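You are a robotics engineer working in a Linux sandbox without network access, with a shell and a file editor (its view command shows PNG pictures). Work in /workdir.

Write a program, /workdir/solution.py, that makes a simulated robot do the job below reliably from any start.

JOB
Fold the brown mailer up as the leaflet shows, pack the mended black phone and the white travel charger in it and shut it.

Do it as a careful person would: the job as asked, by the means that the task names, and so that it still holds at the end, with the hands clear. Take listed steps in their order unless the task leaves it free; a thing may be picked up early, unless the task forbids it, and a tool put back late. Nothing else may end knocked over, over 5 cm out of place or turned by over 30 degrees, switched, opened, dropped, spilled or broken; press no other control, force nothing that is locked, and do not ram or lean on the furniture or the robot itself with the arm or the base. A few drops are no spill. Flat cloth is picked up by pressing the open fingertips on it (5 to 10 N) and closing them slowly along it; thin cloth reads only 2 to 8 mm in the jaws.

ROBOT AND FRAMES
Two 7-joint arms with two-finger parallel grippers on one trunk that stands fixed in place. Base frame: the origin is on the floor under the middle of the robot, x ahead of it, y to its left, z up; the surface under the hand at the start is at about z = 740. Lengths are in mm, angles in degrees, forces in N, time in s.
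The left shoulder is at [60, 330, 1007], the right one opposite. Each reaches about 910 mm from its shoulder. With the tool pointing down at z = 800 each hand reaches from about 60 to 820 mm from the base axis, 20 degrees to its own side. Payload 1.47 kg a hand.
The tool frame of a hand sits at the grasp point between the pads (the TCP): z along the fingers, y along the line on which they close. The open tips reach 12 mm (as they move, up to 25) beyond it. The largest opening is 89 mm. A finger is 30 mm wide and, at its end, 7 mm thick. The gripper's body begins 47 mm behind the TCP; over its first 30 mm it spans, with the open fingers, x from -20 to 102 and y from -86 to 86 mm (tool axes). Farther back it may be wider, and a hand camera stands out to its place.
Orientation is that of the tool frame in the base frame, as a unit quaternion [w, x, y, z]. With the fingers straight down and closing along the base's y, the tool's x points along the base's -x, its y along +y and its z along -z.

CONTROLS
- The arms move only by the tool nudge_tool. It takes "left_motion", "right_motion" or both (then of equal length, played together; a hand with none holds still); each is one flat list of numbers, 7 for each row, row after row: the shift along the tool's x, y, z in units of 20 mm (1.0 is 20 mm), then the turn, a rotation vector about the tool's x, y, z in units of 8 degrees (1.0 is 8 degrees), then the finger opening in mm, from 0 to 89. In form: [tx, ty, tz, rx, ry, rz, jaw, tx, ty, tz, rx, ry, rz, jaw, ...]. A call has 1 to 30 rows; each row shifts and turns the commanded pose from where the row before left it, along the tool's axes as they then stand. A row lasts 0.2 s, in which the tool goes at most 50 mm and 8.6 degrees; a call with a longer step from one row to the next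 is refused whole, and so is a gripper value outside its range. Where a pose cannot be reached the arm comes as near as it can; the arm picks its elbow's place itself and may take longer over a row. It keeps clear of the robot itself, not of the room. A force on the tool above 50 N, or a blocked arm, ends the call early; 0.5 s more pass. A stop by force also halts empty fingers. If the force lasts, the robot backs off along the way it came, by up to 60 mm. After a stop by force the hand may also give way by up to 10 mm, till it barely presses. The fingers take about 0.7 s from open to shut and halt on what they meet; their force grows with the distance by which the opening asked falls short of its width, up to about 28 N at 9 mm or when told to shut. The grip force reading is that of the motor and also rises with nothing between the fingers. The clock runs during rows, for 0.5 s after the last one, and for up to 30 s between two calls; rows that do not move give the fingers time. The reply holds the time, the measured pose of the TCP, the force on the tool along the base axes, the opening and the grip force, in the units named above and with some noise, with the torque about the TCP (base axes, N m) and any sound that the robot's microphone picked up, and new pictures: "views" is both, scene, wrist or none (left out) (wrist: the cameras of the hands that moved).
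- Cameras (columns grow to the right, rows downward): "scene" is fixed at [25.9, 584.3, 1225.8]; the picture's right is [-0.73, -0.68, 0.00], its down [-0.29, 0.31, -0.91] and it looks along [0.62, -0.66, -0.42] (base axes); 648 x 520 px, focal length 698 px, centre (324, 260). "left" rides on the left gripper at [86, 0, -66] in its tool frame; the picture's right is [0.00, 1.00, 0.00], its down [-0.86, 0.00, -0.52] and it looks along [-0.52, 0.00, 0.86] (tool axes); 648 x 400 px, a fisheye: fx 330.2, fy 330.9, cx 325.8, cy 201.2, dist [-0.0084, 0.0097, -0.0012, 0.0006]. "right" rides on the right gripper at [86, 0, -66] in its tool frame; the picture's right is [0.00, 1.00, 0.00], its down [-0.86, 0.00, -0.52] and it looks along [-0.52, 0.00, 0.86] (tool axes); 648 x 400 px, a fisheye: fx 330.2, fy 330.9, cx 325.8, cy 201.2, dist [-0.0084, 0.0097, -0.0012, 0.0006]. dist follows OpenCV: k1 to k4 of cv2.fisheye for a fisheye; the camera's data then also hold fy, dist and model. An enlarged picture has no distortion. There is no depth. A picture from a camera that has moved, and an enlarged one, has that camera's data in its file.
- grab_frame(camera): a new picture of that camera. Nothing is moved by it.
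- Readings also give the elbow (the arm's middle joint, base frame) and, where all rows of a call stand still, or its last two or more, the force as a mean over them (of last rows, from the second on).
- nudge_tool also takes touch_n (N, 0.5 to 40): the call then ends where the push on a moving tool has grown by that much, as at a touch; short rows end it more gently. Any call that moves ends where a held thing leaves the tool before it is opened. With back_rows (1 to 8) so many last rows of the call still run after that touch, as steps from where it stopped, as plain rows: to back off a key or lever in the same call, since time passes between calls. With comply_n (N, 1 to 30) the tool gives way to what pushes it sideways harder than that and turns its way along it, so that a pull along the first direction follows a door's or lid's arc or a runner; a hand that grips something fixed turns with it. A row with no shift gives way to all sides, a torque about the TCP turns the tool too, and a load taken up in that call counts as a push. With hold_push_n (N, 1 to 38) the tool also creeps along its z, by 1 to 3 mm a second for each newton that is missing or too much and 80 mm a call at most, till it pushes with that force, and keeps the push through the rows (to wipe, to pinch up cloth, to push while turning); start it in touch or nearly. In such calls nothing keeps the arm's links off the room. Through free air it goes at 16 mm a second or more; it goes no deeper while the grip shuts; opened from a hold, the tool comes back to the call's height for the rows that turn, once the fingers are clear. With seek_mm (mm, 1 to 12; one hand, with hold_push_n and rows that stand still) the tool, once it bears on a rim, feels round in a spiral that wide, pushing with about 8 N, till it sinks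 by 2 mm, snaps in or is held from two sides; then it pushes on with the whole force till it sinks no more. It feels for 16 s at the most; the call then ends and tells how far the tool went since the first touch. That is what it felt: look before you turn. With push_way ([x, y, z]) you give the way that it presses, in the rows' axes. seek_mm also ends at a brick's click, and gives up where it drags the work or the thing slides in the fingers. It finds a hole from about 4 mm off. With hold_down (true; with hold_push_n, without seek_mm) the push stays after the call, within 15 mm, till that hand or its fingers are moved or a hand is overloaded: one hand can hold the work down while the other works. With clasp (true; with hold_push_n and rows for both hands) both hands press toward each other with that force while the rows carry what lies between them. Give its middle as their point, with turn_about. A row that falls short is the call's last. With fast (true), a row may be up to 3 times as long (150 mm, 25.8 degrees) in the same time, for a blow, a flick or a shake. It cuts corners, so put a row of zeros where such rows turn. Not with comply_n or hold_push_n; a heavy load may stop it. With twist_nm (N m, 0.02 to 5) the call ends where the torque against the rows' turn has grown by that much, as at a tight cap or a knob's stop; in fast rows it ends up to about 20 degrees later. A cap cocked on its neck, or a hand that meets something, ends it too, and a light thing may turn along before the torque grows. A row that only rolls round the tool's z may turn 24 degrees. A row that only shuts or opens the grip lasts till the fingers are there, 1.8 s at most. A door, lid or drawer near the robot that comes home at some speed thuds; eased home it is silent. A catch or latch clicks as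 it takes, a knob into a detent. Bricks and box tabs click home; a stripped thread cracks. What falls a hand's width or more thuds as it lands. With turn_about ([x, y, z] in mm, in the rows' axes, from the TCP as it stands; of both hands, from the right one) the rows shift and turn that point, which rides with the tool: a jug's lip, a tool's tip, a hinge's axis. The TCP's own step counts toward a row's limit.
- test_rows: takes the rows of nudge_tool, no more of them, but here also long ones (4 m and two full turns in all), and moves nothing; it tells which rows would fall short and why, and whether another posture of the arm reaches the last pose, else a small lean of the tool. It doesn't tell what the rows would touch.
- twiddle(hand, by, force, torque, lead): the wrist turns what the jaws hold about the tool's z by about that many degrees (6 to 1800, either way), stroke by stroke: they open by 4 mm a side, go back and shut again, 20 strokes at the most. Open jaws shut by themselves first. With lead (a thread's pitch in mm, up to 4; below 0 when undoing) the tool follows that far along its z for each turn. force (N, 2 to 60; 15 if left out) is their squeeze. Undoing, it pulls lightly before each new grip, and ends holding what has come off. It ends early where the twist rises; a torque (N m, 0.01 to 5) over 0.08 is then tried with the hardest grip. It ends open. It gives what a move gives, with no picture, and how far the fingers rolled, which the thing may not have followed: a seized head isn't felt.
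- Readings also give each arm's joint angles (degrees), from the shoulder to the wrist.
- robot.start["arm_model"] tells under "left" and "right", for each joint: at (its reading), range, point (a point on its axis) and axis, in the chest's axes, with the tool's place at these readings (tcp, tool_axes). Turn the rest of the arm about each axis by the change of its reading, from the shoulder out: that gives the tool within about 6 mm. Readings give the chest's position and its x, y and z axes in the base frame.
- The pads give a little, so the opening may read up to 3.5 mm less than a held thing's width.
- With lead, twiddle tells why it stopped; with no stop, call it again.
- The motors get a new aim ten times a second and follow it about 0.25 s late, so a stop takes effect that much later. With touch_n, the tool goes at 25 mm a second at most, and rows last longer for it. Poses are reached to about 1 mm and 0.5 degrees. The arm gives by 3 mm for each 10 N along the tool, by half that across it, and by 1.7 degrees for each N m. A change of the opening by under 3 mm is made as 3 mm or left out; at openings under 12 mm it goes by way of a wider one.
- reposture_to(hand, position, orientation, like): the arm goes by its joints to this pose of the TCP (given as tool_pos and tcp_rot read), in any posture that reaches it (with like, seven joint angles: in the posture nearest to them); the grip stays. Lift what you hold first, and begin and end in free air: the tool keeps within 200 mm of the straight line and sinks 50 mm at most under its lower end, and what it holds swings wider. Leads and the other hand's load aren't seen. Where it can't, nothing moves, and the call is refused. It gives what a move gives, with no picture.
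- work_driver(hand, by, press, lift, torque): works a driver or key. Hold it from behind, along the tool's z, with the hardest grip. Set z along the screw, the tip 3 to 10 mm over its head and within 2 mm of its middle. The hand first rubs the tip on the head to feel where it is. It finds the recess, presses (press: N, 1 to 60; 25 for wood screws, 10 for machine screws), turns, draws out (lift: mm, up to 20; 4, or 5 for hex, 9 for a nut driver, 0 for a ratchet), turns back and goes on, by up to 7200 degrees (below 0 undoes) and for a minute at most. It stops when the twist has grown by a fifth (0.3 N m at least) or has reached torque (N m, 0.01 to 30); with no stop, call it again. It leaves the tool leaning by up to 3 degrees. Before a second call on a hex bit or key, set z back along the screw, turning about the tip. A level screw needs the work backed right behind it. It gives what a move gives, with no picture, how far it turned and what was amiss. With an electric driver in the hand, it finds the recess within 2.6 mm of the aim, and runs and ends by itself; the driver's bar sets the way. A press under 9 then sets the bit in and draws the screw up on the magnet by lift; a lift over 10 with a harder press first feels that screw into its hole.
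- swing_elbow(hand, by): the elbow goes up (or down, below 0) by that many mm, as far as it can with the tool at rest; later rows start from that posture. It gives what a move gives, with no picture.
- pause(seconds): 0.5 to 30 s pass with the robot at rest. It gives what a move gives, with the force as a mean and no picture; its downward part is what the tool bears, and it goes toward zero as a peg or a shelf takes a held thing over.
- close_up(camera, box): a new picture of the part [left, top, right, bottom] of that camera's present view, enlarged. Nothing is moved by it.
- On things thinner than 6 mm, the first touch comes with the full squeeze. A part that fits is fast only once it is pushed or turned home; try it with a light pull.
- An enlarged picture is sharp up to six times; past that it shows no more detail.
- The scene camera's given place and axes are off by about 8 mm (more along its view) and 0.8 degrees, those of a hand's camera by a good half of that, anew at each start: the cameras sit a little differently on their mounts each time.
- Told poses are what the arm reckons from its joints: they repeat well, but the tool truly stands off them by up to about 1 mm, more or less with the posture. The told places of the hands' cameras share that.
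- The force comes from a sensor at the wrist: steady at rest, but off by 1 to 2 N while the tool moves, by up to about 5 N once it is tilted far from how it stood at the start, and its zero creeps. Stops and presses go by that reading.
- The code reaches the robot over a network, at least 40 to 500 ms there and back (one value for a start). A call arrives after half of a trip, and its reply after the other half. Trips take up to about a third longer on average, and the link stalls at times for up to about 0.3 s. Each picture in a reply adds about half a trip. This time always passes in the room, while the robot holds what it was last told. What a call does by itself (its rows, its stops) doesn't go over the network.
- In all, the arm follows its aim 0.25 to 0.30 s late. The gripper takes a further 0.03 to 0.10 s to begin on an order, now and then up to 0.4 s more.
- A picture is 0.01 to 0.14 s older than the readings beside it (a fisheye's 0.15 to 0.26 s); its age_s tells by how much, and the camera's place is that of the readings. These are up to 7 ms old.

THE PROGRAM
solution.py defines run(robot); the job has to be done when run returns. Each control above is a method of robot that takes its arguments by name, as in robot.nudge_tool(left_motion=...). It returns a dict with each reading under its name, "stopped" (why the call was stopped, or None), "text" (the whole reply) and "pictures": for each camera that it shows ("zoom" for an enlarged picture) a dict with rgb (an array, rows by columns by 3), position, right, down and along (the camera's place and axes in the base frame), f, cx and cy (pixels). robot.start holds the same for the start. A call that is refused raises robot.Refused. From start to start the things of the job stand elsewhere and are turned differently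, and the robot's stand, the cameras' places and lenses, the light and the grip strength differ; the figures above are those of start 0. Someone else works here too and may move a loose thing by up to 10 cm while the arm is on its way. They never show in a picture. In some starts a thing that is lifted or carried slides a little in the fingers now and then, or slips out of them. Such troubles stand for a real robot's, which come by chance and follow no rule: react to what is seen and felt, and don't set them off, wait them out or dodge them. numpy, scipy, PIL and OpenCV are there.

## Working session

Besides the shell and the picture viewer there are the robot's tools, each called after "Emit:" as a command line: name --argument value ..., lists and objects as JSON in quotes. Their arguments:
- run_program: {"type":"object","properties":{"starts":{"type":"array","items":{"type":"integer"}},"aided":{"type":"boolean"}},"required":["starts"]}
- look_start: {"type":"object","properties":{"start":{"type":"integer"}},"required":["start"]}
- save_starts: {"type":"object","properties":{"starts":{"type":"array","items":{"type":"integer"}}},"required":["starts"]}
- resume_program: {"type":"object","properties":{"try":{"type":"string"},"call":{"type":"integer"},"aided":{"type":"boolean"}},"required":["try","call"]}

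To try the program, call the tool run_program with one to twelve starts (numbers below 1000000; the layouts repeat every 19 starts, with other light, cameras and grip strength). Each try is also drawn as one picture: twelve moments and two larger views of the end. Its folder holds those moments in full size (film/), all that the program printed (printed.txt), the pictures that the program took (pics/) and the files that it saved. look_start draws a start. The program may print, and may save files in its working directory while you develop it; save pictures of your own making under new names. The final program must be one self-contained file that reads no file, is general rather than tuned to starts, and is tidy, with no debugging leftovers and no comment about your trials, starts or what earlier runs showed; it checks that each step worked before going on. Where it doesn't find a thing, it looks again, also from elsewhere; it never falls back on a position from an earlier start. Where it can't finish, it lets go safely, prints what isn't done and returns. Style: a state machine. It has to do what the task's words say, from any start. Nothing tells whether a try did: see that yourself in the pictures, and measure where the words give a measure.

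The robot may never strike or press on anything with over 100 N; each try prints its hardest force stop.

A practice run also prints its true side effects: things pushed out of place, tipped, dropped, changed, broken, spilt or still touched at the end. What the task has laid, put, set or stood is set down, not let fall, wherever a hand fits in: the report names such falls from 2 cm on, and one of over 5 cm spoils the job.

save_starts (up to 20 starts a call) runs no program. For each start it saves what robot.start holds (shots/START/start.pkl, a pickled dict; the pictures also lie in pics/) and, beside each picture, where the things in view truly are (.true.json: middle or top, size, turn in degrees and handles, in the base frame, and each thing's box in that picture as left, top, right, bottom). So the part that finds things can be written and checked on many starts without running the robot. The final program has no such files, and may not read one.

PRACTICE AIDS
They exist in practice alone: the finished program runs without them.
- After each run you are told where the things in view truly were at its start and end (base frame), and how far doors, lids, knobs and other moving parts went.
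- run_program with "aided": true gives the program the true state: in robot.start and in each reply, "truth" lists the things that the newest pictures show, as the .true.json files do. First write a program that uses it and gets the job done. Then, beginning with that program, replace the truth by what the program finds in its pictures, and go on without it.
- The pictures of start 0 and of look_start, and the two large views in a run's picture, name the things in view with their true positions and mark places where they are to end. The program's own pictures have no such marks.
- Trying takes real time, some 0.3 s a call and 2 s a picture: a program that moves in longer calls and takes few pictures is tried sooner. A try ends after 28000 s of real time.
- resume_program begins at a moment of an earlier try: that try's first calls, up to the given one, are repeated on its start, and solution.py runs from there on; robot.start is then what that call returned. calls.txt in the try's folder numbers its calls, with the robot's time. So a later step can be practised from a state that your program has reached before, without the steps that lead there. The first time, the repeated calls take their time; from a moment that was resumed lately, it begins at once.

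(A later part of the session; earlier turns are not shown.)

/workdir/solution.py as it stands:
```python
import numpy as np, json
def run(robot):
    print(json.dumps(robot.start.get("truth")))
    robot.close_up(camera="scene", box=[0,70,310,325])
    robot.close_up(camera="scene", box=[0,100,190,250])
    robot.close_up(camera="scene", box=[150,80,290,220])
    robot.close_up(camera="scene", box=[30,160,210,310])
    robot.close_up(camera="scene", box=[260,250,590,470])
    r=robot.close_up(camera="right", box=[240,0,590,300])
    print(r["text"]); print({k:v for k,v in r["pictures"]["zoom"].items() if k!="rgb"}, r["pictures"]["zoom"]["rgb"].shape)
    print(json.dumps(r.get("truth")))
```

Emit:
run_program --starts '[0]' --aided true

```text
start 0: the program ran to its end; ended at 1 s after 6 calls; force stops 0; side effects: none; picture: runs/002_start0/film.png
truly, at the start (base frame, mm): brown mailer middle [436.0, -89.0, 741.0], turned -78.0 degrees; mended black phone middle [642.0, -356.0, 748.0], turned 71.0 degrees; brown mailer inside top [440.0, -88.0, 743.0], turned -78.0 degrees; white travel charger middle [559.0, 211.0, 751.0], turned -123.0 degrees; brown mailer left inner wall middle [396.0, 92.0, 741.0], turned to -0.0 degrees (shut 90.0, open 0.0); brown mailer left wall top middle [403.0, 60.0, 741.0], turned to -0.0 degrees (shut 90.0, open 0.0); brown mailer left back ear middle [492.0, 33.0, 741.0], turned to 0.0 degrees (shut 90.0, open 0.0); brown mailer left outer wall middle [411.0, 27.0, 741.0], turned to -0.0 degrees (shut 90.0, open 0.0); brown mailer left lid wing middle [573.0, 43.0, 741.0], turned to 0.0 degrees (shut 90.0, open 0.0); brown mailer left front ear middle [334.0, -1.0, 741.0], turned to -0.0 degrees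 (shut 90.0, open 0.0); brown mailer back wall middle [516.0, -71.0, 741.0], turned to -0.0 degrees (shut 90.0, open 0.0); brown mailer lid middle [595.0, -54.0, 741.0], turned to -0.0 degrees (shut 90.0, open 0.0); brown mailer right front ear middle [381.0, -211.0, 741.0], turned to -0.0 degrees (shut 90.0, open 0.0); brown mailer right outer wall middle [462.0, -205.0, 741.0], turned to -0.0 degrees (shut 90.0, open 0.0); brown mailer right wall top middle [469.0, -238.0, 741.0], turned to -0.0 degrees (shut 90.0, open 0.0); brown mailer front wall middle [356.0, -107.0, 741.0], turned to -0.0 degrees (shut 90.0, open 0.0)
truly, at the end (base frame, mm): brown mailer middle [436.0, -89.0, 741.0], turned -78.0 degrees; mended black phone middle [642.0, -356.0, 748.0], turned 71.0 degrees; brown mailer inside top [440.0, -88.0, 743.0], turned -78.0 degrees; white travel charger middle [559.0, 211.0, 751.0], turned -123.0 degrees; brown mailer left inner wall middle [396.0, 92.0, 741.0], turned to -0.0 degrees (shut 90.0, open 0.0); brown mailer left wall top middle [403.0, 60.0, 741.0], turned to -0.0 degrees (shut 90.0, open 0.0); brown mailer left back ear middle [492.0, 33.0, 741.0], turned to 0.0 degrees (shut 90.0, open 0.0); brown mailer left outer wall middle [411.0, 27.0, 741.0], turned to -0.0 degrees (shut 90.0, open 0.0); brown mailer left lid wing middle [573.0, 43.0, 741.0], turned to 0.0 degrees (shut 90.0, open 0.0); brown mailer left front ear middle [334.0, -1.0, 741.0], turned to -0.0 degrees (shut 90.0, open 0.0); brown mailer back wall middle [516.0, -71.0, 741.0], turned to -0.0 degrees (shut 90.0, open 0.0); brown mailer lid middle [595.0, -54.0, 741.0], turned to -0.0 degrees (shut 90.0, open 0.0); brown mailer right front ear middle [381.0, -211.0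, 741.0], turned to -0.0 degrees (shut 90.0, open 0.0); brown mailer right outer wall middle [462.0, -205.0, 741.0], turned to -0.0 degrees (shut 90.0, open 0.0); brown mailer right wall top middle [469.0, -238.0, 741.0], turned to -0.0 degrees (shut 90.0, open 0.0); brown mailer front wall middle [356.0, -107.0, 741.0], turned to -0.0 degrees (shut 90.0, open 0.0)
truly, parts that move: brown mailer left inner wall turns from 90 (shut) to 0 (open) degrees: -0 at the start, -0 to -0 on the way, -0 at the end; brown mailer left wall top turns from 90 (shut) to 0 (open) degrees: -0 at the start, -0 to -0 on the way, -0 at the end; brown mailer left back ear turns from 90 (shut) to 0 (open) degrees: 0 at the start, 0 to 0 on the way, 0 at the end; brown mailer left outer wall turns from 90 (shut) to 0 (open) degrees: -0 at the start, -0 to -0 on the way, -0 at the end; brown mailer left lid wing turns from 90 (shut) to 0 (open) degrees: 0 at the start, 0 to 0 on the way, 0 at the end; brown mailer left front ear turns from 90 (shut) to 0 (open) degrees: -0 at the start, -0 to -0 on the way, -0 at the end; brown mailer back wall turns from 90 (shut) to 0 (open) degrees: -0 at the start, -0 to -0 on the way, -0 at the end; brown mailer lid turns from 90 (shut) to 0 (open) degrees: -0 at the start, -0 to -0 on the way, -0 at the end
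yaw": -123.0, "tilt": 0, "foot_top_z": [740.0, 762.0]}, {"name": "brown mailer left inner wall", "centre": [396.0, 92.0, 741.0], "handles": [[391.0, 114.0, 741.0]], "moves": "turns", "axis": [0.98, 0.22, 0.0], "pivot": [403.0, 63.0, 741.0], "now": -0.0, "shut_open": [90.0, 0.0]}, {"name": "brown mailer left wall top", "centre": [403.0, 60.0, 741.0], "moves": "turns", "axis": [0.98, 0.22, 0.0], "pivot": [404.0, 57.0, 741.0], "now": -0.0, "shut_open": [90.0, 0.0]}, {"name": "brown mailer left back ear", "centre": [492.0, 33.0, 741.0], "handles": [[484.0, 49.0, 741.0]], "moves": "turns", "axis": [0.98, 0.22, 0.0], "pivot": [499.0, 12.0, 741.0], "now": 0.0, "shut_open": [90.0, 0.0]}, {"name": "brown mailer left outer wall", "centre": [411.0, 27.0, 741.0], "moves": "turns", "axis": [0.98, 0.22, 0.0], "pivot": [417.0, -3.0, 741.0], "now": -0.0, "shut_open": [90.0, 0.0]}, {"name": "brown mailer left lid wing", "centre": [573.0, 43.0, 741.0], "handles": [[579.0, 66.0, 741.0]], "moves": "turns", "axis": [0.98, 0.22, 0.0], "pivot": [577.0, 21.0, 741.0], "now": 0.0, "shut_open": [90.0, 0.0]}, {"name": "brown mailer left front ear", "centre": [334.0, -1.0, 741.0], "handles": [[334.0, 16.0, 741.0]], "moves": "turns", "axis": [0.98, 0.22, 0.0], "pivot": [337.0, -24.0, 741.0], "now": -0.0, "shut_open": [90.0, 0.0]}, {"name": "brown mailer back wall", "centre": [516.0, -71.0, 741.0], "moves": "turns", "axis": [0.22, -0.98, 0.0], "pivot": [486.0, -78.0, 741.0], "now": -0.0, "shut_open": [90.0, 0.0]}, {"name": "brown mailer lid", "centre": [595.0, -54.0, 741.0], "moves": "turns", "axis": [0.22, -0.98, 0.0], "pivot": [546.0, -65.0, 741.0], "now": -0.0, "shut_open": [90.0, 0.0]}, {"name": "brown mailer right front ear", "centre": [381.0, -211.0, 741.0], "handles": [[388.0, -227.0, 741.0]],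 "moves": "turns", "axis": [-0.98, -0.22, 0.0], "pivot": [374.0, -190.0, 741.0], "now": -0.0, "shut_open": [90.0, 0.0]}, {"name": "brown mailer right outer wall", "centre": [462.0, -205.0, 741.0], "moves": "turns", "axis": [-0.98, -0.22, 0.0], "pivot": [455.0, -175.0, 741.0], "now": -0.0, "shut_open": [90.0, 0.0]}, {"name": "brown mailer right wall top", "centre": [469.0, -238.0, 741.0], "moves": "turns", "axis": [-0.98, -0.22, 0.0], "pivot": [468.0, -235.0, 741.0], "now": -0.0, "shut_open": [90.0, 0.0]}, {"name": "brown mailer front wall", "centre": [356.0, -107.0, 741.0], "moves": "turns", "axis": [-0.22, 0.98, 0.0], "pivot": [386.0, -100.0, 741.0], "now": -0.0, "shut_open": [90.0, 0.0]}]
```

```bash
cd /workdir; ls -R runs; cat runs/002_start0/calls.txt; grep -v '^\[{' runs/002_start0/printed.txt | head -40
```

```text
runs:
002_start0

runs/002_start0:
calls.txt
film
film.png
pics
printed.txt
solution.py

runs/002_start0/film:
00_0s.png
01_0s.png
02_0s.png
03_0s.png
04_0s.png
05_0s.png
06_1s.png
07_1s.png
08_1s.png
09_1s.png
10_1s.png
11_1s.png

runs/002_start0/pics:
000_left.json
000_left.png
000_right.json
000_right.png
000_scene.json
000_scene.png
001_zoom.json
001_zoom.png
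002_zoom.json
002_zoom.png
003_zoom.json
003_zoom.png
004_zoom.json
004_zoom.png
005_zoom.json
005_zoom.png
006_zoom.json
006_zoom.png
1 0.1 s close_up
2 0.3 s close_up
3 0.5 s close_up
4 0.7 s close_up
5 0.9 s close_up
6 1.1 s close_up
1.26 times; it has an f, cx and cy of its own
{'position': array([ 317.8, -226. , 1133.3]), 'right': array([0.0015, 1.    , 0.003 ]), 'down': array([ 0.8556, -0.0028,  0.5177]), 'along': array([ 0.5177,  0.0017, -0.8556]), 'f': 415.9, 'cx': 127.3, 'cy': 437.9, 'age_s': 0.199} (648, 648, 3)
```

View /workdir/runs/002_start0/pics/001_zoom.png

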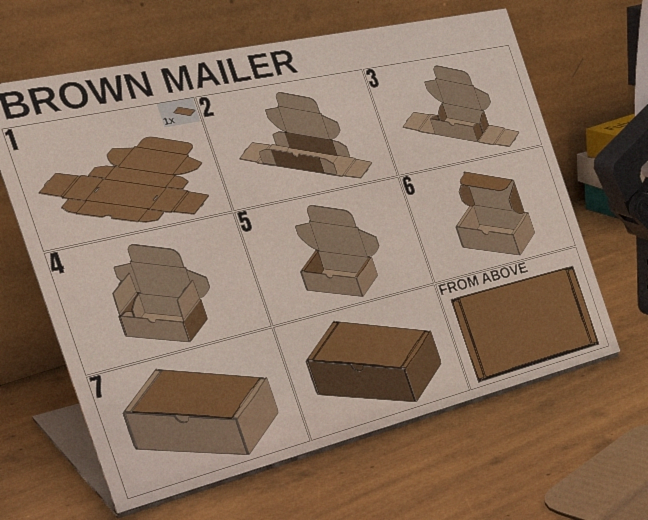

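View /workdir/runs/002_start0/pics/002_zoom.png

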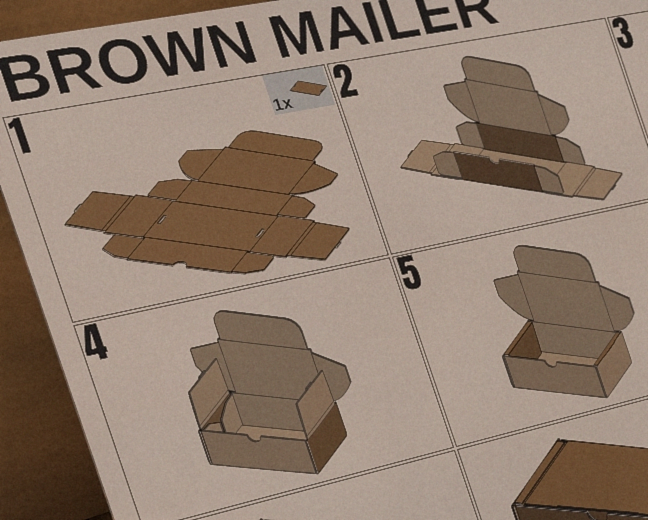

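View /workdir/runs/002_start0/pics/003_zoom.png

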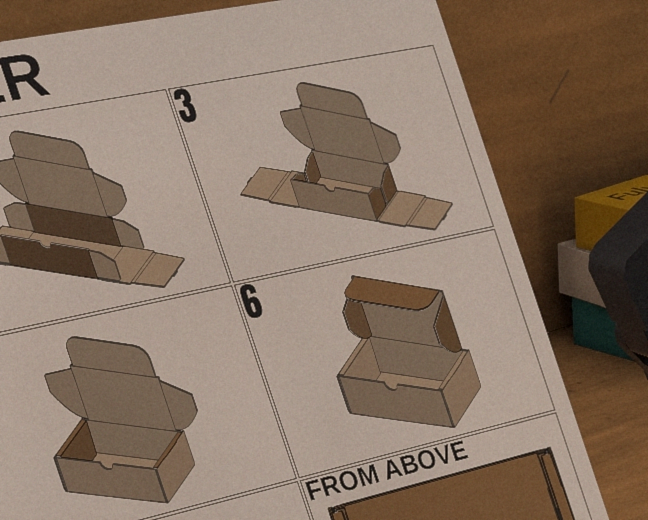

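View /workdir/runs/002_start0/pics/005_zoom.png

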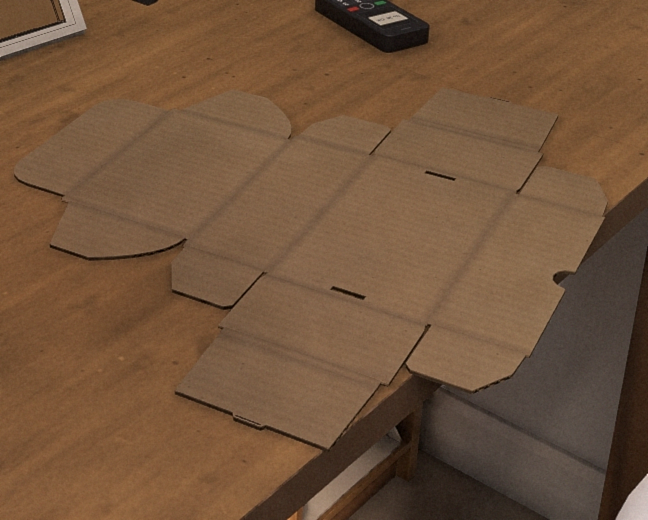

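View /workdir/runs/002_start0/pics/006_zoom.png

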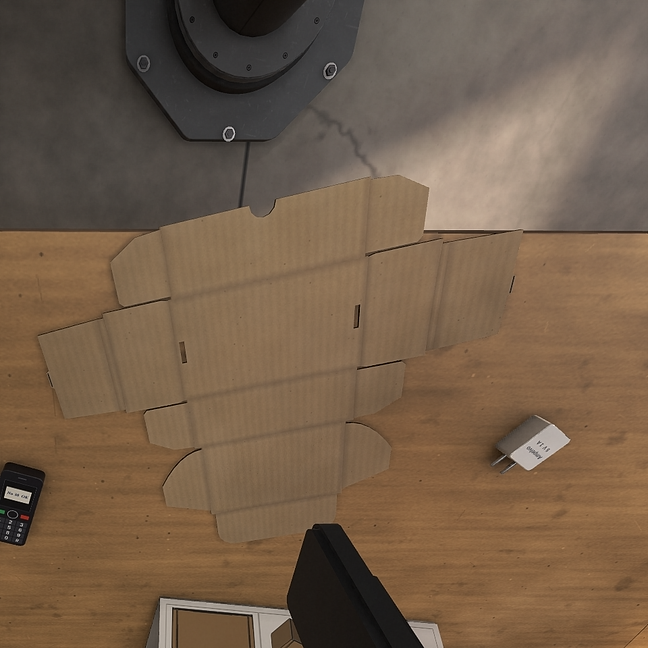

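```bash
cd /workdir; pip list 2>/dev/null; which gcc g++ cc; python3 - <<'EOF'
import json, numpy as np, collections
acc=collections.defaultdict(list)
for s in range(19):
    T={}
    for c in ['scene','left','right']:
        th=json.load(open(f'shots/{s}/pics/000_{c}.true.json'))['things']
        for t in th: T[t['name']]=t
    m=T['brown mailer']; c=np.array(m['centre'][:2]); a=np.radians(m['yaw'])
    # refine yaw
    A=[];B=[]
    R=np.array([[np.cos(a),np.sin(a)],[-np.sin(a),np.cos(a)]])
    for n,t in T.items():
        if 'pivot' in t:
            acc[n].append(np.r_[R@(np.array(t['pivot'][:2])-c),R@(np.array(t['centre'][:2])-c),R@(np.array(t.get('handles',[t['centre']])[0][:2])-c),t['shut_open']])
for n,v in sorted(acc.items()): print(n,len(v),np.round(np.mean(v,0),1))
EOF
```

```text
brown mailer back wall 16 [ 0.1 51.5 -0.1 82.1 -0.1 82.1 90.   0. ]
brown mailer front wall 13 [ -0.3 -51.4  -0.3 -81.8  -0.3 -81.8  90.    0. ]
brown mailer left back ear 15 [ -84.9   82.7 -107.5   80.6 -124.5   76.7   90.     0. ]
brown mailer left front ear 16 [ -84.9  -82.9 -107.5  -80.7 -124.4  -76.9   90.     0. ]
brown mailer left inner wall 13 [-1.561e+02 -1.000e-01 -1.859e+02 -2.000e-01 -2.082e+02 -1.000e-01
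  9.000e+01  0.000e+00]
brown mailer left lid wing 14 [ -77.2  160.8  -99.4  162.2 -121.2  172.3   90.     0. ]
brown mailer left outer wall 16 [ -88.5   -0.  -119.2   -0.  -119.2   -0.    90.     0. ]
brown mailer left wall top 15 [-149.6   -0.  -153.     0.  -153.     0.    90.     0. ]
brown mailer lid 13 [-1.000e-01  1.125e+02  1.000e-01  1.624e+02  1.000e-01  1.624e+02
  9.000e+01  0.000e+00]
brown mailer right back ear 13 [ 84.7  82.8 107.3  80.5 124.2  76.6  90.    0. ]
brown mailer right front ear 19 [ 84.9 -82.7 107.4 -80.5 124.3 -76.7  90.    0. ]
brown mailer right inner wall 15 [1.563e+02 0.000e+00 1.857e+02 1.000e-01 2.082e+02 1.000e-01 9.000e+01
 0.000e+00]
brown mailer right lid wing 11 [ 77.  160.6  99.4 162.5 121.2 172.2  90.    0. ]
brown mailer right outer wall 17 [ 8.83e+01 -0.00e+00  1.19e+02 -1.00e-01  1.19e+02 -1.00e-01  9.00e+01
  0.00e+00]
brown mailer right wall top 17 [ 1.492e+02  1.000e-01  1.528e+02 -0.000e+00  1.528e+02 -0.000e+00
  9.000e+01  0.000e+00]
brown mailer tuck flap 5 [ 2.000e-01  2.118e+02 -1.000e-01  2.391e+02 -1.000e-01  2.582e+02
  9.000e+01  0.000e+00]which: no gcc in (/usr/local/sbin:/usr/local/bin:/usr/sbin:/usr/bin:/sbin:/bin)
which: no g++ in (/usr/local/sbin:/usr/local/bin:/usr/sbin:/usr/bin:/sbin:/bin)
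which: no cc in (/usr/local/sbin:/usr/local/bin:/usr/sbin:/usr/bin:/sbin:/bin)
```

```bash
cd /workdir; cat > tmp/rect.py <<'EOF'
import json, numpy as np, cv2, sys
def project(cam,P):
    d=P-np.array(cam['position']); x=d@np.array(cam['right']); y=d@np.array(cam['down']); z=d@np.array(cam['along'])
    if cam.get('model')=='fisheye':
        r=np.hypot(x,y)+1e-9; th=np.arctan2(r,z); k=cam['dist']; t=th*(1+k[0]*th**2+k[1]*th**4+k[2]*th**6+k[3]*th**8)
        return np.stack([cam['cx']+cam['f']*t*x/r, cam['cy']+cam['fy']*t*y/r],-1)
    return np.stack([cam['cx']+cam['f']*x/z, cam['cy']+cam['f']*y/z],-1)
if __name__=='__main__':
    cam=json.load(open('runs/002_start0/pics/006_zoom.json')); im=cv2.imread('runs/002_start0/pics/006_zoom.png')
    S=2.5
    u,v=np.meshgrid(np.arange(-240,240,1/S),np.arange(290,-140,-1/S))
    a=np.radians(-77.6); P=np.stack([436+u*np.cos(a)-v*np.sin(a),-89+u*np.sin(a)+v*np.cos(a),0*u+743],-1)
    uv=project(cam,P).astype(np.float32)
    o=cv2.remap(im,uv[...,0],uv[...,1],cv2.INTER_CUBIC)
    for x in range(-240,240,20): cv2.line(o,(int((x+240)*S),0),(int((x+240)*S),12),(255,255,255)); cv2.putText(o,str(x),(int((x+240)*S)-10,24),0,.35,(255,255,255))
    for y in range(-140,290,20): cv2.line(o,(0,int((290-y)*S)),(12,int((290-y)*S)),(255,255,255)); cv2.putText(o,str(y),(14,int((290-y)*S)+4),0,.35,(255,255,255))
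    cv2.imwrite('tmp/rect.png',o)
EOF
python3 tmp/rect.py
```

```text
(no output)
```

View /workdir/tmp/rect.png

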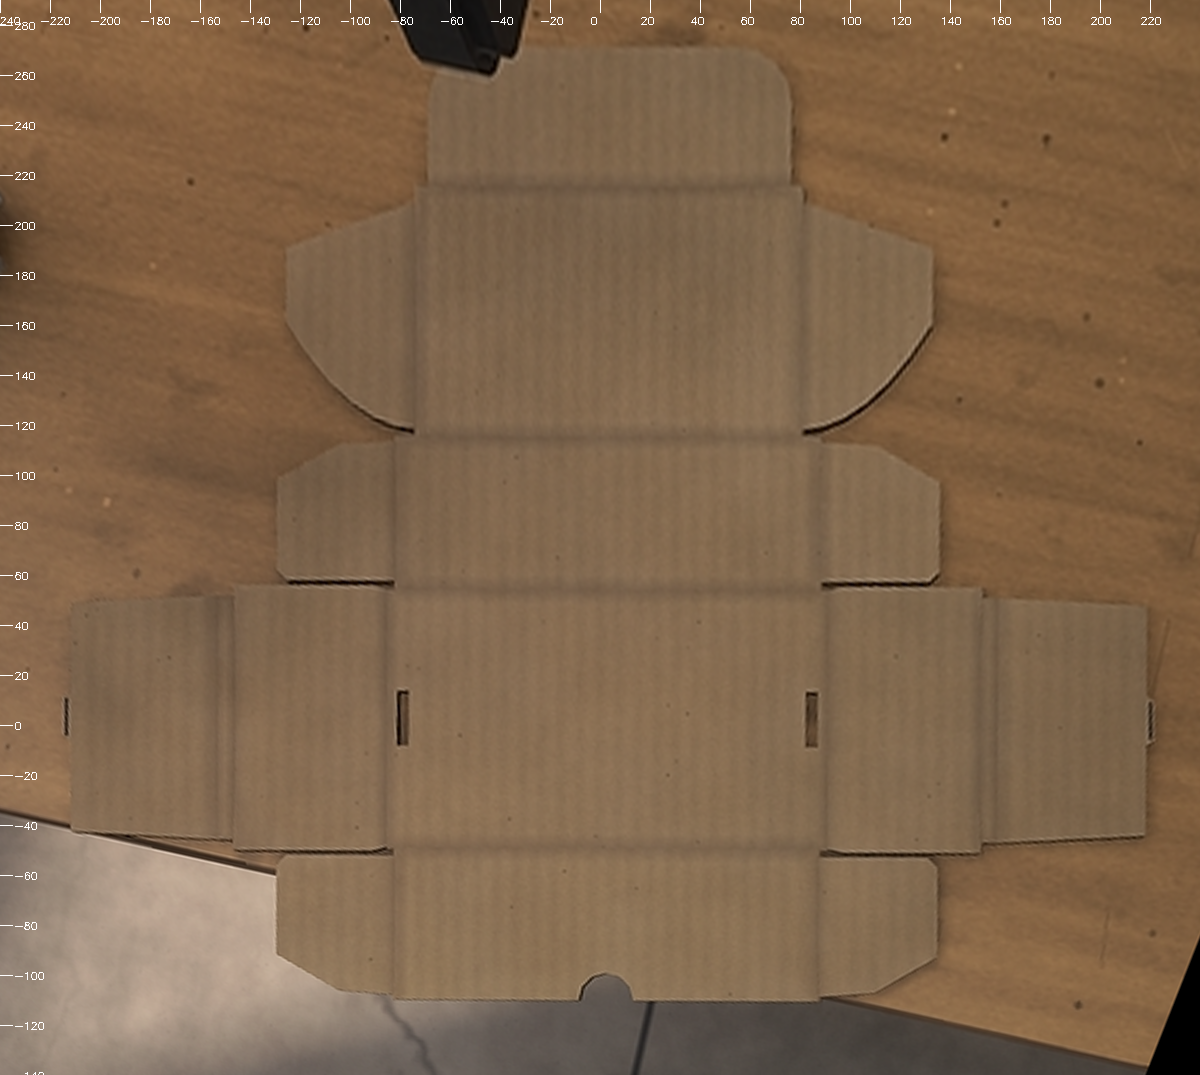

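```bash
mkdir -p /workdir/dev && cd /workdir/dev && cat > xlib.py <<'EOF'
import numpy as np, json, time
from scipy.spatial.transform import Rotation as Rot
np.set_printoptions(precision=1, suppress=True, linewidth=200)
A = lambda *a: np.array(a, float)
def unit(v): v = np.asarray(v, float); return v / np.linalg.norm(v)
def rot(axis, deg): return Rot.from_rotvec(unit(axis) * np.radians(deg)).as_matrix()
def qmat(q): return Rot.from_quat([q[1], q[2], q[3], q[0]]).as_matrix()
def frame(z, x=None, y=None):
    z = unit(z)
    if x is not None:
        x = np.asarray(x, float); x = unit(x - z * (x @ z)); y = np.cross(z, x)
    else:
        y = np.asarray(y, float); y = unit(y - z * (y @ z)); x = np.cross(y, z)
    return np.column_stack([x, y, z])
def tip(jaw):
    return np.sqrt(55.0**2 - (jaw / 2 - 9.0)**2) - 29.9
X, Y, Z = np.eye(3)
sind = lambda a: np.sin(np.radians(a))
cosd = lambda a: np.cos(np.radians(a))
class Bot:
    def __init__(s, robot):
        s.r = robot; s.last = robot.start; s.cmd = {}; s.T = {}
        s.take(robot.start)
        for h in ('left', 'right'):
            s.cmd[h] = [*s.pose(h), float(min(89, round(s.last[h + '_width'])))]
    def take(s, r):
        if 'left_tool_pos' in r: s.last = r
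        for t in r.get('truth') or []: s.T[t['name'].replace('brown mailer ', '')] = t
        s.fresh = [t['name'].replace('brown mailer ', '') for t in r.get('truth') or []]
        return r
    def pose(s, h): return np.array(s.last[h + '_tool_pos'], float), qmat(s.last[h + '_tcp_rot'])
    def F(s, h): return np.array(s.last[h + '_force'], float)
    def sync(s, h): s.cmd[h][:2] = s.pose(h)
    def box(s):
        m = s.T['brown mailer']; a = m['yaw']
        for n, sg in (('left outer wall', 1), ('right outer wall', -1)):
            pass
        s.Rb = rot(Z, a); s.o = A(m['centre'][0], m['centre'][1], 740)
    def W(s, p): return s.o + s.Rb @ np.asarray(p, float)
    def B(s, p): return s.Rb.T @ (np.asarray(p, float) - s.o)
    def rows(s, h, path):
        p, R, j = s.cmd[h]; out = []
        for q, Q, j in path:
            out.append([*(R.T @ (q - p) / 20), *(np.degrees(Rot.from_matrix(R.T @ Q).as_rotvec()) / 8), j]); p, R = q, Q
        return out
    def play(s, paths, **kw):
        n = max(len(p) for p in paths.values())
        paths = {h: list(p) + [p[-1]] * (n - len(p)) for h, p in paths.items()}
        for i in range(0, n, 30):
            a = {h + '_motion': [float(round(v, 5)) for r in s.rows(h, p[i:i + 30]) for v in r] for h, p in paths.items()}
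            k = dict(kw)
            if i + 30 < n: k.pop('views', None)
            r = s.take(s.r.nudge_tool(**a, **k))
            for h, p in paths.items(): s.cmd[h] = list(p[i:i + 30][-1])
            if r['stopped'] or 'hold_push_n' in kw or 'comply_n' in kw:
                for h in paths: s.sync(h)
            extra = [l for l in r['text'].split('\n') if not l.startswith(('left_', 'right_', 'chest', 'time_s'))]
            if extra: print('   >>', ' | '.join(extra)[:400])
            if r['stopped']: print('   STOP', r['stopped']); break
        return r
    def line(s, h, wps, v=40, w=8):
        p, R, j = s.cmd[h]; out = []
        for wp in wps:
            q, Q, k = (list(wp) + [None, None])[:3]
            q = p if q is None else np.asarray(q, float); Q = R if Q is None else Q; k = j if k is None else k
            rv = Rot.from_matrix(R.T @ Q).as_rotvec()
            n = int(max(1, np.ceil(np.linalg.norm(q - p) / v), np.ceil(np.degrees(np.linalg.norm(rv)) / w)))
            for i in range(1, n + 1): out.append((p + (q - p) * i / n, R @ Rot.from_rotvec(rv * i / n).as_matrix(), k))
            p, R, j = q, Q, k
        return out
    def go(s, h, *wps, v=40, w=8, **kw): return s.play({h: s.line(h, wps, v, w)}, **kw)
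    def tp(s, p, R, jaw=0, off=(0, 0, 0)):
        """TCP pose (world) for finger tip point p and orientation R, both in the box frame."""
        R = s.Rb @ R
        return (s.W(p) - R @ (A(0, 0, tip(jaw)) + np.asarray(off, float)), R, jaw)
    def rep(s, tag='', hands=('left', 'right')):
        o = f"[{s.last['time_s']:.1f}] {tag}"
        for h in hands:
            p, R = s.pose(h); w = s.last[h + '_width']
            o += f" | {h[0]} tip{s.B(p + R[:, 2] * tip(w))} err{s.Rb.T @ (p - s.cmd[h][0])} F{s.Rb.T @ s.F(h)} w{w}"
        print(o)
    def angles(s, tag=''):
        m = s.T['brown mailer']
        short = lambda n: ''.join(w[0] for w in n.split()) if n not in ('lid',) else n
        print('   ', tag, 'box', m['centre'], m['yaw'], m['tilt'], ' '.join(f"{short(n)}={s.T[n]['now']:.0f}" for n in sorted(s.fresh) if 'now' in s.T[n]))
    def look(s, cam='scene', tag=''):
        r = s.take(s.r.grab_frame(camera=cam)); s.angles(tag); return r
    def zoom(s, tag='', c=(0, 20, 40), size=170, cam='scene'):
        pic = s.r.start['pictures'].get('scene') if 'scene' in s.r.start.get('pictures', {}) else s.scene
        d = s.W(c) - pic['position']; z = d @ pic['along']
        x, y = pic['cx'] + pic['f'] * (d @ pic['right']) / z, pic['cy'] + pic['f'] * (d @ pic['down']) / z; k = size * pic['f'] / z
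        r = s.take(s.r.close_up(camera='scene', box=[int(max(0, x - k)), int(max(0, y - .8 * k)), int(min(648, x + k)), int(min(520, y + .8 * k))]))
        s.angles(tag); return r
EOF
cat > mk.sh <<'EOF'
#!/bin/bash
cd /workdir/dev; cat xlib.py "$@" > /workdir/solution.py; python3 -m py_compile /workdir/solution.py
EOF
chmod +x mk.sh
cat > e1.py <<'EOF'
def run(robot):
    b = Bot(robot); b.box(); b.angles('start')
    D = frame(-Z, x=-Y)
    RL = rot(Y, -25) @ D      # left hand leans to the left
    b.go('left', b.tp((-30, 0, 40), RL)); b.rep('above')
    r = b.go('left', b.tp((-30, 0, -5), RL), v=3, touch_n=3); b.rep('touch'); print(r['text'])
    p, R, j = b.cmd['left']
    r = b.play({'left': [(p, R, 0)] * 5}, hold_push_n=12, hold_down=True, push_way=list(R.T @ -Z)); b.rep('press'); print(r['text'])
    # right hand: finger against the front wall's edge
    RR = frame(-Z, x=-Y)
    RR = rot(Z, 90) @ RR
    b.go('right', b.tp((260, 25, 40), RR)); b.rep('above')
    r = b.go('right', b.tp((240, 25, 10), RR)); 
    r = b.go('right', b.tp((240, 25, -5), RR), v=2, touch_n=2); b.rep('touch table')
    b.go('right', b.tp((240, 25, 0.7), RR)); b.rep('clear')
    r = b.go('right', b.tp((222, 25, 0.7), RR), v=1, touch_n=2); b.rep('touch edge')
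    b.zoom('edge', c=(120,0,20))
    p, R, j = b.cmd['right']
    for k in range(1, 6):
        dz = 4 * k
        b.go('right', (p + b.Rb @ A(-(59 - np.sqrt(59**2 - dz**2)) - .3, 0, dz),), v=1); b.rep('lift'); b.angles()
    b.zoom('lifted', c=(120,0,20))
EOF
./mk.sh e1.py
```

```text
(no output)
```

Emit:
run_program --starts '[0]' --aided true

```text
start 0: the program ran to its end; ended at 26 s after 15 calls; force stops 0; side effects: parcel is still touched; picture: runs/003_start0/film.png
truly, at the start (base frame, mm): brown mailer middle [436.0, -89.0, 741.0], turned -78.0 degrees; mended black phone middle [642.0, -356.0, 748.0], turned 71.0 degrees; brown mailer inside top [440.0, -88.0, 743.0], turned -78.0 degrees; white travel charger middle [559.0, 211.0, 751.0], turned -123.0 degrees; brown mailer left inner wall middle [396.0, 92.0, 741.0], turned to -0.0 degrees (shut 90.0, open 0.0); brown mailer left wall top middle [403.0, 60.0, 741.0], turned to -0.0 degrees (shut 90.0, open 0.0); brown mailer left back ear middle [492.0, 33.0, 741.0], turned to 0.0 degrees (shut 90.0, open 0.0); brown mailer left outer wall middle [411.0, 27.0, 741.0], turned to -0.0 degrees (shut 90.0, open 0.0); brown mailer left lid wing middle [573.0, 43.0, 741.0], turned to 0.0 degrees (shut 90.0, open 0.0); brown mailer left front ear middle [334.0, -1.0, 741.0], turned to -0.0 degrees (shut 90.0, open 0.0); brown mailer back wall middle [516.0, -71.0, 741.0], turned to -0.0 degrees (shut 90.0, open 0.0); brown mailer lid middle [595.0, -54.0, 741.0], turned to -0.0 degrees (shut 90.0, open 0.0); brown mailer right front ear middle [381.0, -211.0, 741.0], turned to -0.0 degrees (shut 90.0, open 0.0); brown mailer right outer wall middle [462.0, -205.0, 741.0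], turned to -0.0 degrees (shut 90.0, open 0.0); brown mailer right wall top middle [469.0, -238.0, 741.0], turned to -0.0 degrees (shut 90.0, open 0.0); brown mailer front wall middle [356.0, -107.0, 741.0], turned to -0.0 degrees (shut 90.0, open 0.0)
truly, at the end (base frame, mm): brown mailer middle [438.0, -90.0, 741.0], turned -78.0 degrees; mended black phone middle [642.0, -356.0, 748.0], turned 71.0 degrees; brown mailer inside top [441.0, -90.0, 743.0], turned -78.0 degrees; white travel charger middle [559.0, 211.0, 751.0], turned -123.0 degrees; brown mailer left outer wall middle [412.0, 26.0, 741.0], turned to 0.0 degrees (shut 90.0, open 0.0); brown mailer front wall middle [358.0, -108.0, 742.0], turned to 0.1 degrees (shut 90.0, open 0.0); brown mailer back wall middle [518.0, -73.0, 741.0], turned to 0.0 degrees (shut 90.0, open 0.0); brown mailer left back ear middle [493.0, 32.0, 742.0], turned to 0.0 degrees (shut 90.0, open 0.0); brown mailer left front ear middle [336.0, -3.0, 742.0], turned to 0.0 degrees (shut 90.0, open 0.0); brown mailer left wall top middle [405.0, 59.0, 742.0], turned to -0.0 degrees (shut 90.0, open 0.0); brown mailer left inner wall middle [398.0, 91.0, 742.0], turned to -0.0 degrees (shut 90.0, open 0.0); brown mailer right outer wall middle [463.0, -207.0, 741.0], turned to 0.0 degrees (shut 90.0, open 0.0); brown mailer right wall top middle [470.0, -240.0, 742.0], turned to -0.0 degrees (shut 90.0, open 0.0); brown mailer right inner wall middle [477.0, -272.0, 742.0], turned to -0.0 degrees (shut 90.0, open 0.0); brown mailer lid middle [596.0, -55.0, 742.0], turned to -0.0 degrees (shut 90.0, open 0.0); brown mailer right back ear middle [539.0, -178.0, 742.0], turned to 0.0 degrees (shut 90.0, open 0.0)
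truly, parts that move: brown mailer left inner wall turns from 90 (shut) to 0 (open) degrees: -0 at the start, -0 to -0 on the way, -0 at the end; brown mailer left wall top turns from 90 (shut) to 0 (open) degrees: -0 at the start, -0 to -0 on the way, -0 at the end; brown mailer left back ear turns from 90 (shut) to 0 (open) degrees: 0 at the start, 0 to 0 on the way, 0 at the end; brown mailer left outer wall turns from 90 (shut) to 0 (open) degrees: -0 at the start, -0 to -0 on the way, 0 at the end; brown mailer left lid wing turns from 90 (shut) to 0 (open) degrees: 0 at the start, 0 to 0 on the way, 0 at the end; brown mailer left front ear turns from 90 (shut) to 0 (open) degrees: -0 at the start, -0 to -0 on the way, 0 at the end; brown mailer back wall turns from 90 (shut) to 0 (open) degrees: -0 at the start, -0 to -0 on the way, 0 at the end; brown mailer lid turns from 90 (shut) to 0 (open) degrees: -0 at the start, -0 to -0 on the way, -0 at the end
[-29.    0.9   3. ] err[ 0.7  0.9 -0.3] F[-0.9 -1.9 11.5] w0.0 | r tip[186.1   0.9 117.9] err[-53.9 -24.  122.9] F[-0.  -0.1  0. ] w0.0
   >> right joints allow a turn about the tool's z of: [350.0, 0.0]
[12.9] clear | l tip[-29.    0.9   3. ] err[ 0.7  0.9 -0.3] F[-0.9 -2.  11.6] w0.0 | r tip[185.6   1.1 123.8] err[-54.5 -23.7 123.1] F[0.1 0.2 0.1] w0.0
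   >> right joints allow a turn about the tool's z of: [350.0, 0.0]
[17.4] touch edge | l tip[-29.   1.   3.] err[ 0.7  1.  -0.3] F[-0.6 -1.7 11.3] w0.0 | r tip[173.4  13.4 124.2] err[-48.6 -11.5 123.5] F[-0.1  0.   0. ] w0.0
    edge box [437.0, -90.0, 741.0] -78.0 0 bw=0 fw=0 lbe=0 lfe=0 liw=-0 low=0 lwt=-0 lid=-0 rbe=0 riw=-0 row=0 rwt=-0
   >> right joints allow a turn about the tool's z of: [360.0, 0.0]
[19.4] lift | l tip[-28.9   0.9   3. ] err[ 0.8  1.  -0.3] F[-0.6 -1.9 11.5] w0.0 | r tip[173.4  12.8 127.7] err[-48.2 -12.1 123. ] F[0. 0. 0.] w0.0
     box [437.0, -90.0, 741.0] -78.0 0 bw=0 fw=0 lbe=0 lfe=0 liw=-0 low=0 lwt=-0 lid=-0 rbe=0 riw=-0 row=0 rwt=-0
   >> right joints allow a turn about the tool's z of: [360.0, 0.0]
[21.1] lift | l tip[-28.9   0.9   3. ] err[ 0.8  1.  -0.3] F[-0.5 -1.7 11.4] w0.0 | r tip[172.9  14.  132.2] err[-48.3 -10.9 123.5] F[ 0.1 -0.1 -0.1] w0.0
     box [437.0, -90.0, 741.0] -78.0 0 bw=0 fw=0 lbe=0 lfe=0 liw=-0 low=0 lwt=-0 lid=-0 rbe=0 riw=-0 row=0 rwt=-0
   >> right joints allow a turn about the tool's z of: [360.0, 0.0]
[22.8] lift | l tip[-28.9   0.9   3. ] err[ 0.8  1.  -0.3] F[-0.4 -1.8 11.5] w0.0 | r tip[172.3  14.3 135.6] err[-48.2 -10.6 122.9] F[ 0.1  0.1 -0.1] w0.0
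     box [437.0, -90.0, 741.0] -78.0 0 bw=0 fw=0 lbe=0 lfe=0 liw=-0 low=0 lwt=-0 lid=-0 rbe=0 riw=-0 row=0 rwt=-0
   >> right joints allow a turn about the tool's z of: [360.0, 0.0]
[24.4] lift | l tip[-28.9   1.    3.1] err[ 0.8  1.  -0.2] F[-0.3 -1.7 11.5] w0.0 | r tip[172.   15.4 140.3] err[-47.5  -9.5 123.6] F[-0.  -0.1 -0.1] w0.0
     box [437.0, -90.0, 741.0] -78.0 0 bw=0 fw=0 lbe=0 lfe=0 liw=-0 low=0 lwt=-0 lid=-0 rbe=0 riw=-0 row=0 rwt=-0
   >> right joints allow a turn about the tool's z of: [360.0, 0.0]
[26.1] lift | l tip[-28.9   1.    3.1] err[ 0.8  1.  -0.2] F[-0.4 -1.7 11.3] w0.0 | r tip[170.7  16.4 143.7] err[-47.6  -8.5 123. ] F[ 0.1 -0.   0.1] w0.0
     box [438.0, -90.0, 741.0] -78.0 0 bw=0 fw=0 lbe=0 lfe=0 liw=-0 low=0 lwt=-0 lid=-0 rbe=0 riw=-0 row=0 rwt=-0
    lifted box [438.0, -90.0, 741.0] -78.0 0 bw=0 fw=0 lbe=0 lfe=0 liw=-0 low=0 lwt=-0 lid=-0 rbe=0 riw=-0 row=0 rwt=-0
```

```bash
cd /workdir; head -70 runs/003_start0/printed.txt; cat runs/003_start0/calls.txt
```

```text
    start box [436.0, -89.0, 741.0] -78.0 0 bw=-0 fw=-0 lbe=0 lfe=-0 liw=-0 llw=0 low=-0 lwt=-0 lid=-0 rfe=-0 row=-0 rwt=-0
   >> left joints allow a turn about the tool's z of: [90.0, -350.0]
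[2.0] above | l tip[-30.4  -0.2  40.6] err[-0.3 -0.1  0.6] F[1.6 0.1 1. ] w0.0 | r tip[126.5 -58.6 313.7] err[-0.  -0.1  0. ] F[0.1 0.1 0.1] w88.9
   >> left joints allow a turn about the tool's z of: [90.0, -360.0] | stopped in row 14 (left hand): the force on the tool changed by as much as was asked; the commanded pose now lies on the row's line, as far along as the tool got
   STOP stopped in row 14 (left hand): the force on the tool changed by as much as was asked; the commanded pose now lies on the row's line, as far along as the tool got
[5.4] touch | l tip[-30.4  -0.5   4.3] err[0. 0. 0.] F[ 1.3 -0.4  2.1] w0.0 | r tip[126.4 -58.5 313.7] err[-0.1  0.   0. ] F[0.  0.1 0.1] w88.9
time_s: 5.4
left_tool_pos: [427.1, -49.3, 766.4]
left_tcp_rot: [0.022, -0.101, 0.971, -0.216]
left_force: [-0.1, -1.4, 2.1]
left_torque: [0.26, 0.06, 0.05]
left_width: 0.0
left_grasp_force: 22.3
left_joint angles: [20.6, 25.7, 25.8, 131.0, 36.2, 6.2, -161.4]
left_elbow: [211.1, 249.0, 1249.9]
right_tool_pos: [405.1, -224.8, 1065.9]
right_tcp_rot: [0.0, 0.001, 1.0, 0.001]
right_force: [0.1, 0.0, 0.1]
right_torque: [-0.02, -0.01, 0.0]
right_width: 88.9
right_grasp_force: 0.0
right_joint angles: [77.4, -36.2, -44.4, 121.9, -24.3, 86.1, -139.1]
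right_elbow: [65.1, -477.0, 1266.1]
left joints allow a turn about the tool's z of: [90.0, -360.0]
chest position: [-0.2, -0.2, 1006.9]
chest axes: [[1.0, 0.0, 0.0], [0.0, 1.0, 0.0], [0.0, 0.0, 1.0]]
stopped in row 14 (left hand): the force on the tool changed by as much as was asked; the commanded pose now lies on the row's line, as far along as the tool got
   >> left joints allow a turn about the tool's z of: [90.0, -360.0]
[7.1] press | l tip[-29.8  -0.1   3.3] err[0. 0. 0.] F[-2.2 -2.7 12.2] w0.0 | r tip[126.3 -58.6 313.8] err[-0.1 -0.2  0.1] F[-0.1  0.1  0.1] w88.9
time_s: 7.1
left_tool_pos: [427.6, -49.7, 765.3]
left_tcp_rot: [0.023, -0.1, 0.971, -0.218]
left_force: [-3.1, 1.6, 12.2]
left_mean force: [-2.47, 1.13, 10.08]
left_still pressing with: 12
left_torque: [0.3, 0.17, 0.03]
left_width: 0.0
left_grasp_force: 22.1
left_joint angles: [20.1, 26.2, 26.3, 130.9, 36.3, 5.6, -161.8]
left_elbow: [213.1, 249.0, 1249.2]
right_tool_pos: [404.9, -224.8, 1066.0]
right_tcp_rot: [0.0, 0.001, 1.0, 0.001]
right_force: [0.1, 0.1, 0.1]
right_mean force: [0.03, 0.02, 0.09]
right_torque: [-0.02, 0.0, 0.0]
right_width: 88.9
right_grasp_force: 0.1
right_joint angles: [77.4, -36.2, -44.4, 121.9, -24.3, 86.1, -139.1]
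right_elbow: [65.1, -477.0, 1266.1]
left joints allow a turn about the tool's z of: [90.0, -360.0]
chest position: [-0.4, -0.1, 1006.9]
chest axes: [[1.0, 0.0, 0.0002], [0.0, 1.0, -0.0001], [-0.0002, 0.0001, 1.0]]
   >> right hand out of reach, approached as far as the arm can: row 8 (row 8: joint 2, 7 at its end (1 is at the shoulder); short by 13.0 mm and 4.0 degrees) | right joints allow a turn about the tool's z of: [350.0, 0.0]
[9.8] above | l tip[-29.1   0.7   3. ] err[ 0.6  0.8 -0.3] F[-1.  -2.1 11.6] w0.0 | r tip[201.7 -10.7 151.3] err[-58.2 -35.7 111.3] F[-0.1  0.   0. ] w0.0
   >> right joints allow a turn about the tool's z of: [350.0, 0.0]
   >> right hand out of reach, approached as far as the arm can: row 3 (row 3: joint 2, 7 at its end (1 is at the shoulder); short by 4.0 mm and 1.0 degrees) | right joints allow a turn about the tool's z of: [350.0, 0.0]
[12.1] touch table | l tip[-29.    0.9   3. ] err[ 0.7  0.9 -0.3] F[-0.9 -1.9 11.5] w0.0 | r tip[186.1   0.9 117.9] err[-53.9 -24.  122.9] F[-0.  -0.1  0. ] w0.0
   >> right joints allow a turn about the tool's z of: [350.0, 0.0]
[12.9] clear | l tip[-29.    0.9   3. ] err[ 0.7  0.9 -0.3] F[-0.9 -2.  11.6] w0.0 | r tip[185.6   1.1 123.8] err[-54.5 -23.7 123.1] F[0.1 0.2 0.1] w0.0
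   >> right joints allow a turn about the tool's z of: [350.0, 0.0]
[17.4] touch edge | l tip[-29.   1.   3.] err[ 0.7  1.  -0.3] F[-0.6 -1.7 11.3] w0.0 | r tip[173.4  13.4 124.2] err[-48.6 -11.5 123.5] F[-0.1  0.   0. ] w0.0
    edge box [437.0, -90.0, 741.0] -78.0 0 bw=0 fw=0 lbe=0 lfe=0 liw=-0 low=0 lwt=-0 lid=-0 rbe=0 riw=-0 row=0 rwt=-0
   >> right joints allow a turn about the tool's z of: [360.0, 0.0]
[19.4] lift | l tip[-28.9   0.9   3. ] err[ 0.8  1.  -0.3] F[-0.6 -1.9 11.5] w0.0 | r tip[173.4  12.8 127.7] err[-48.2 -12.1 123. ] F[0. 0. 0.] w0.0
     box [437.0, -90.0, 741.0] -78.0 0 bw=0 fw=0 lbe=0 lfe=0 liw=-0 low=0 lwt=-0 lid=-0 rbe=0 riw=-0 row=0 rwt=-0
   >> right joints allow a turn about the tool's z of: [360.0, 0.0]
[21.1] lift | l tip[-28.9   0.9   3. ] err[ 0.8  1.  -0.3] F[-0.5 -1.7 11.4] w0.0 | r tip[172.9  14.  132.2] err[-48.3 -10.9 123.5] F[ 0.1 -0.1 -0.1] w0.0
     box [437.0, -90.0, 741.0] -78.0 0 bw=0 fw=0 lbe=0 lfe=0 liw=-0 low=0 lwt=-0 lid=-0 rbe=0 riw=-0 row=0 rwt=-0
   >> right joints allow a turn about the tool's z of: [360.0, 0.0]
[22.8] lift | l tip[-28.9   0.9   3. ] err[ 0.8  1.  -0.3] F[-0.4 -1.8 11.5] w0.0 | r tip[172.3  14.3 135.6] err[-48.2 -10.6 122.9] F[ 0.1  0.1 -0.1] w0.0
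1 2.0 s nudge_tool
2 5.4 s nudge_tool
3 7.1 s nudge_tool
4 9.8 s nudge_tool
5 10.8 s nudge_tool
6 12.1 s nudge_tool
7 12.9 s nudge_tool
8 17.4 s nudge_tool
9 17.6 s close_up
10 19.4 s nudge_tool
11 21.1 s nudge_tool
12 22.8 s nudge_tool
13 24.4 s nudge_tool
14 26.1 s nudge_tool
15 26.3 s close_up
```

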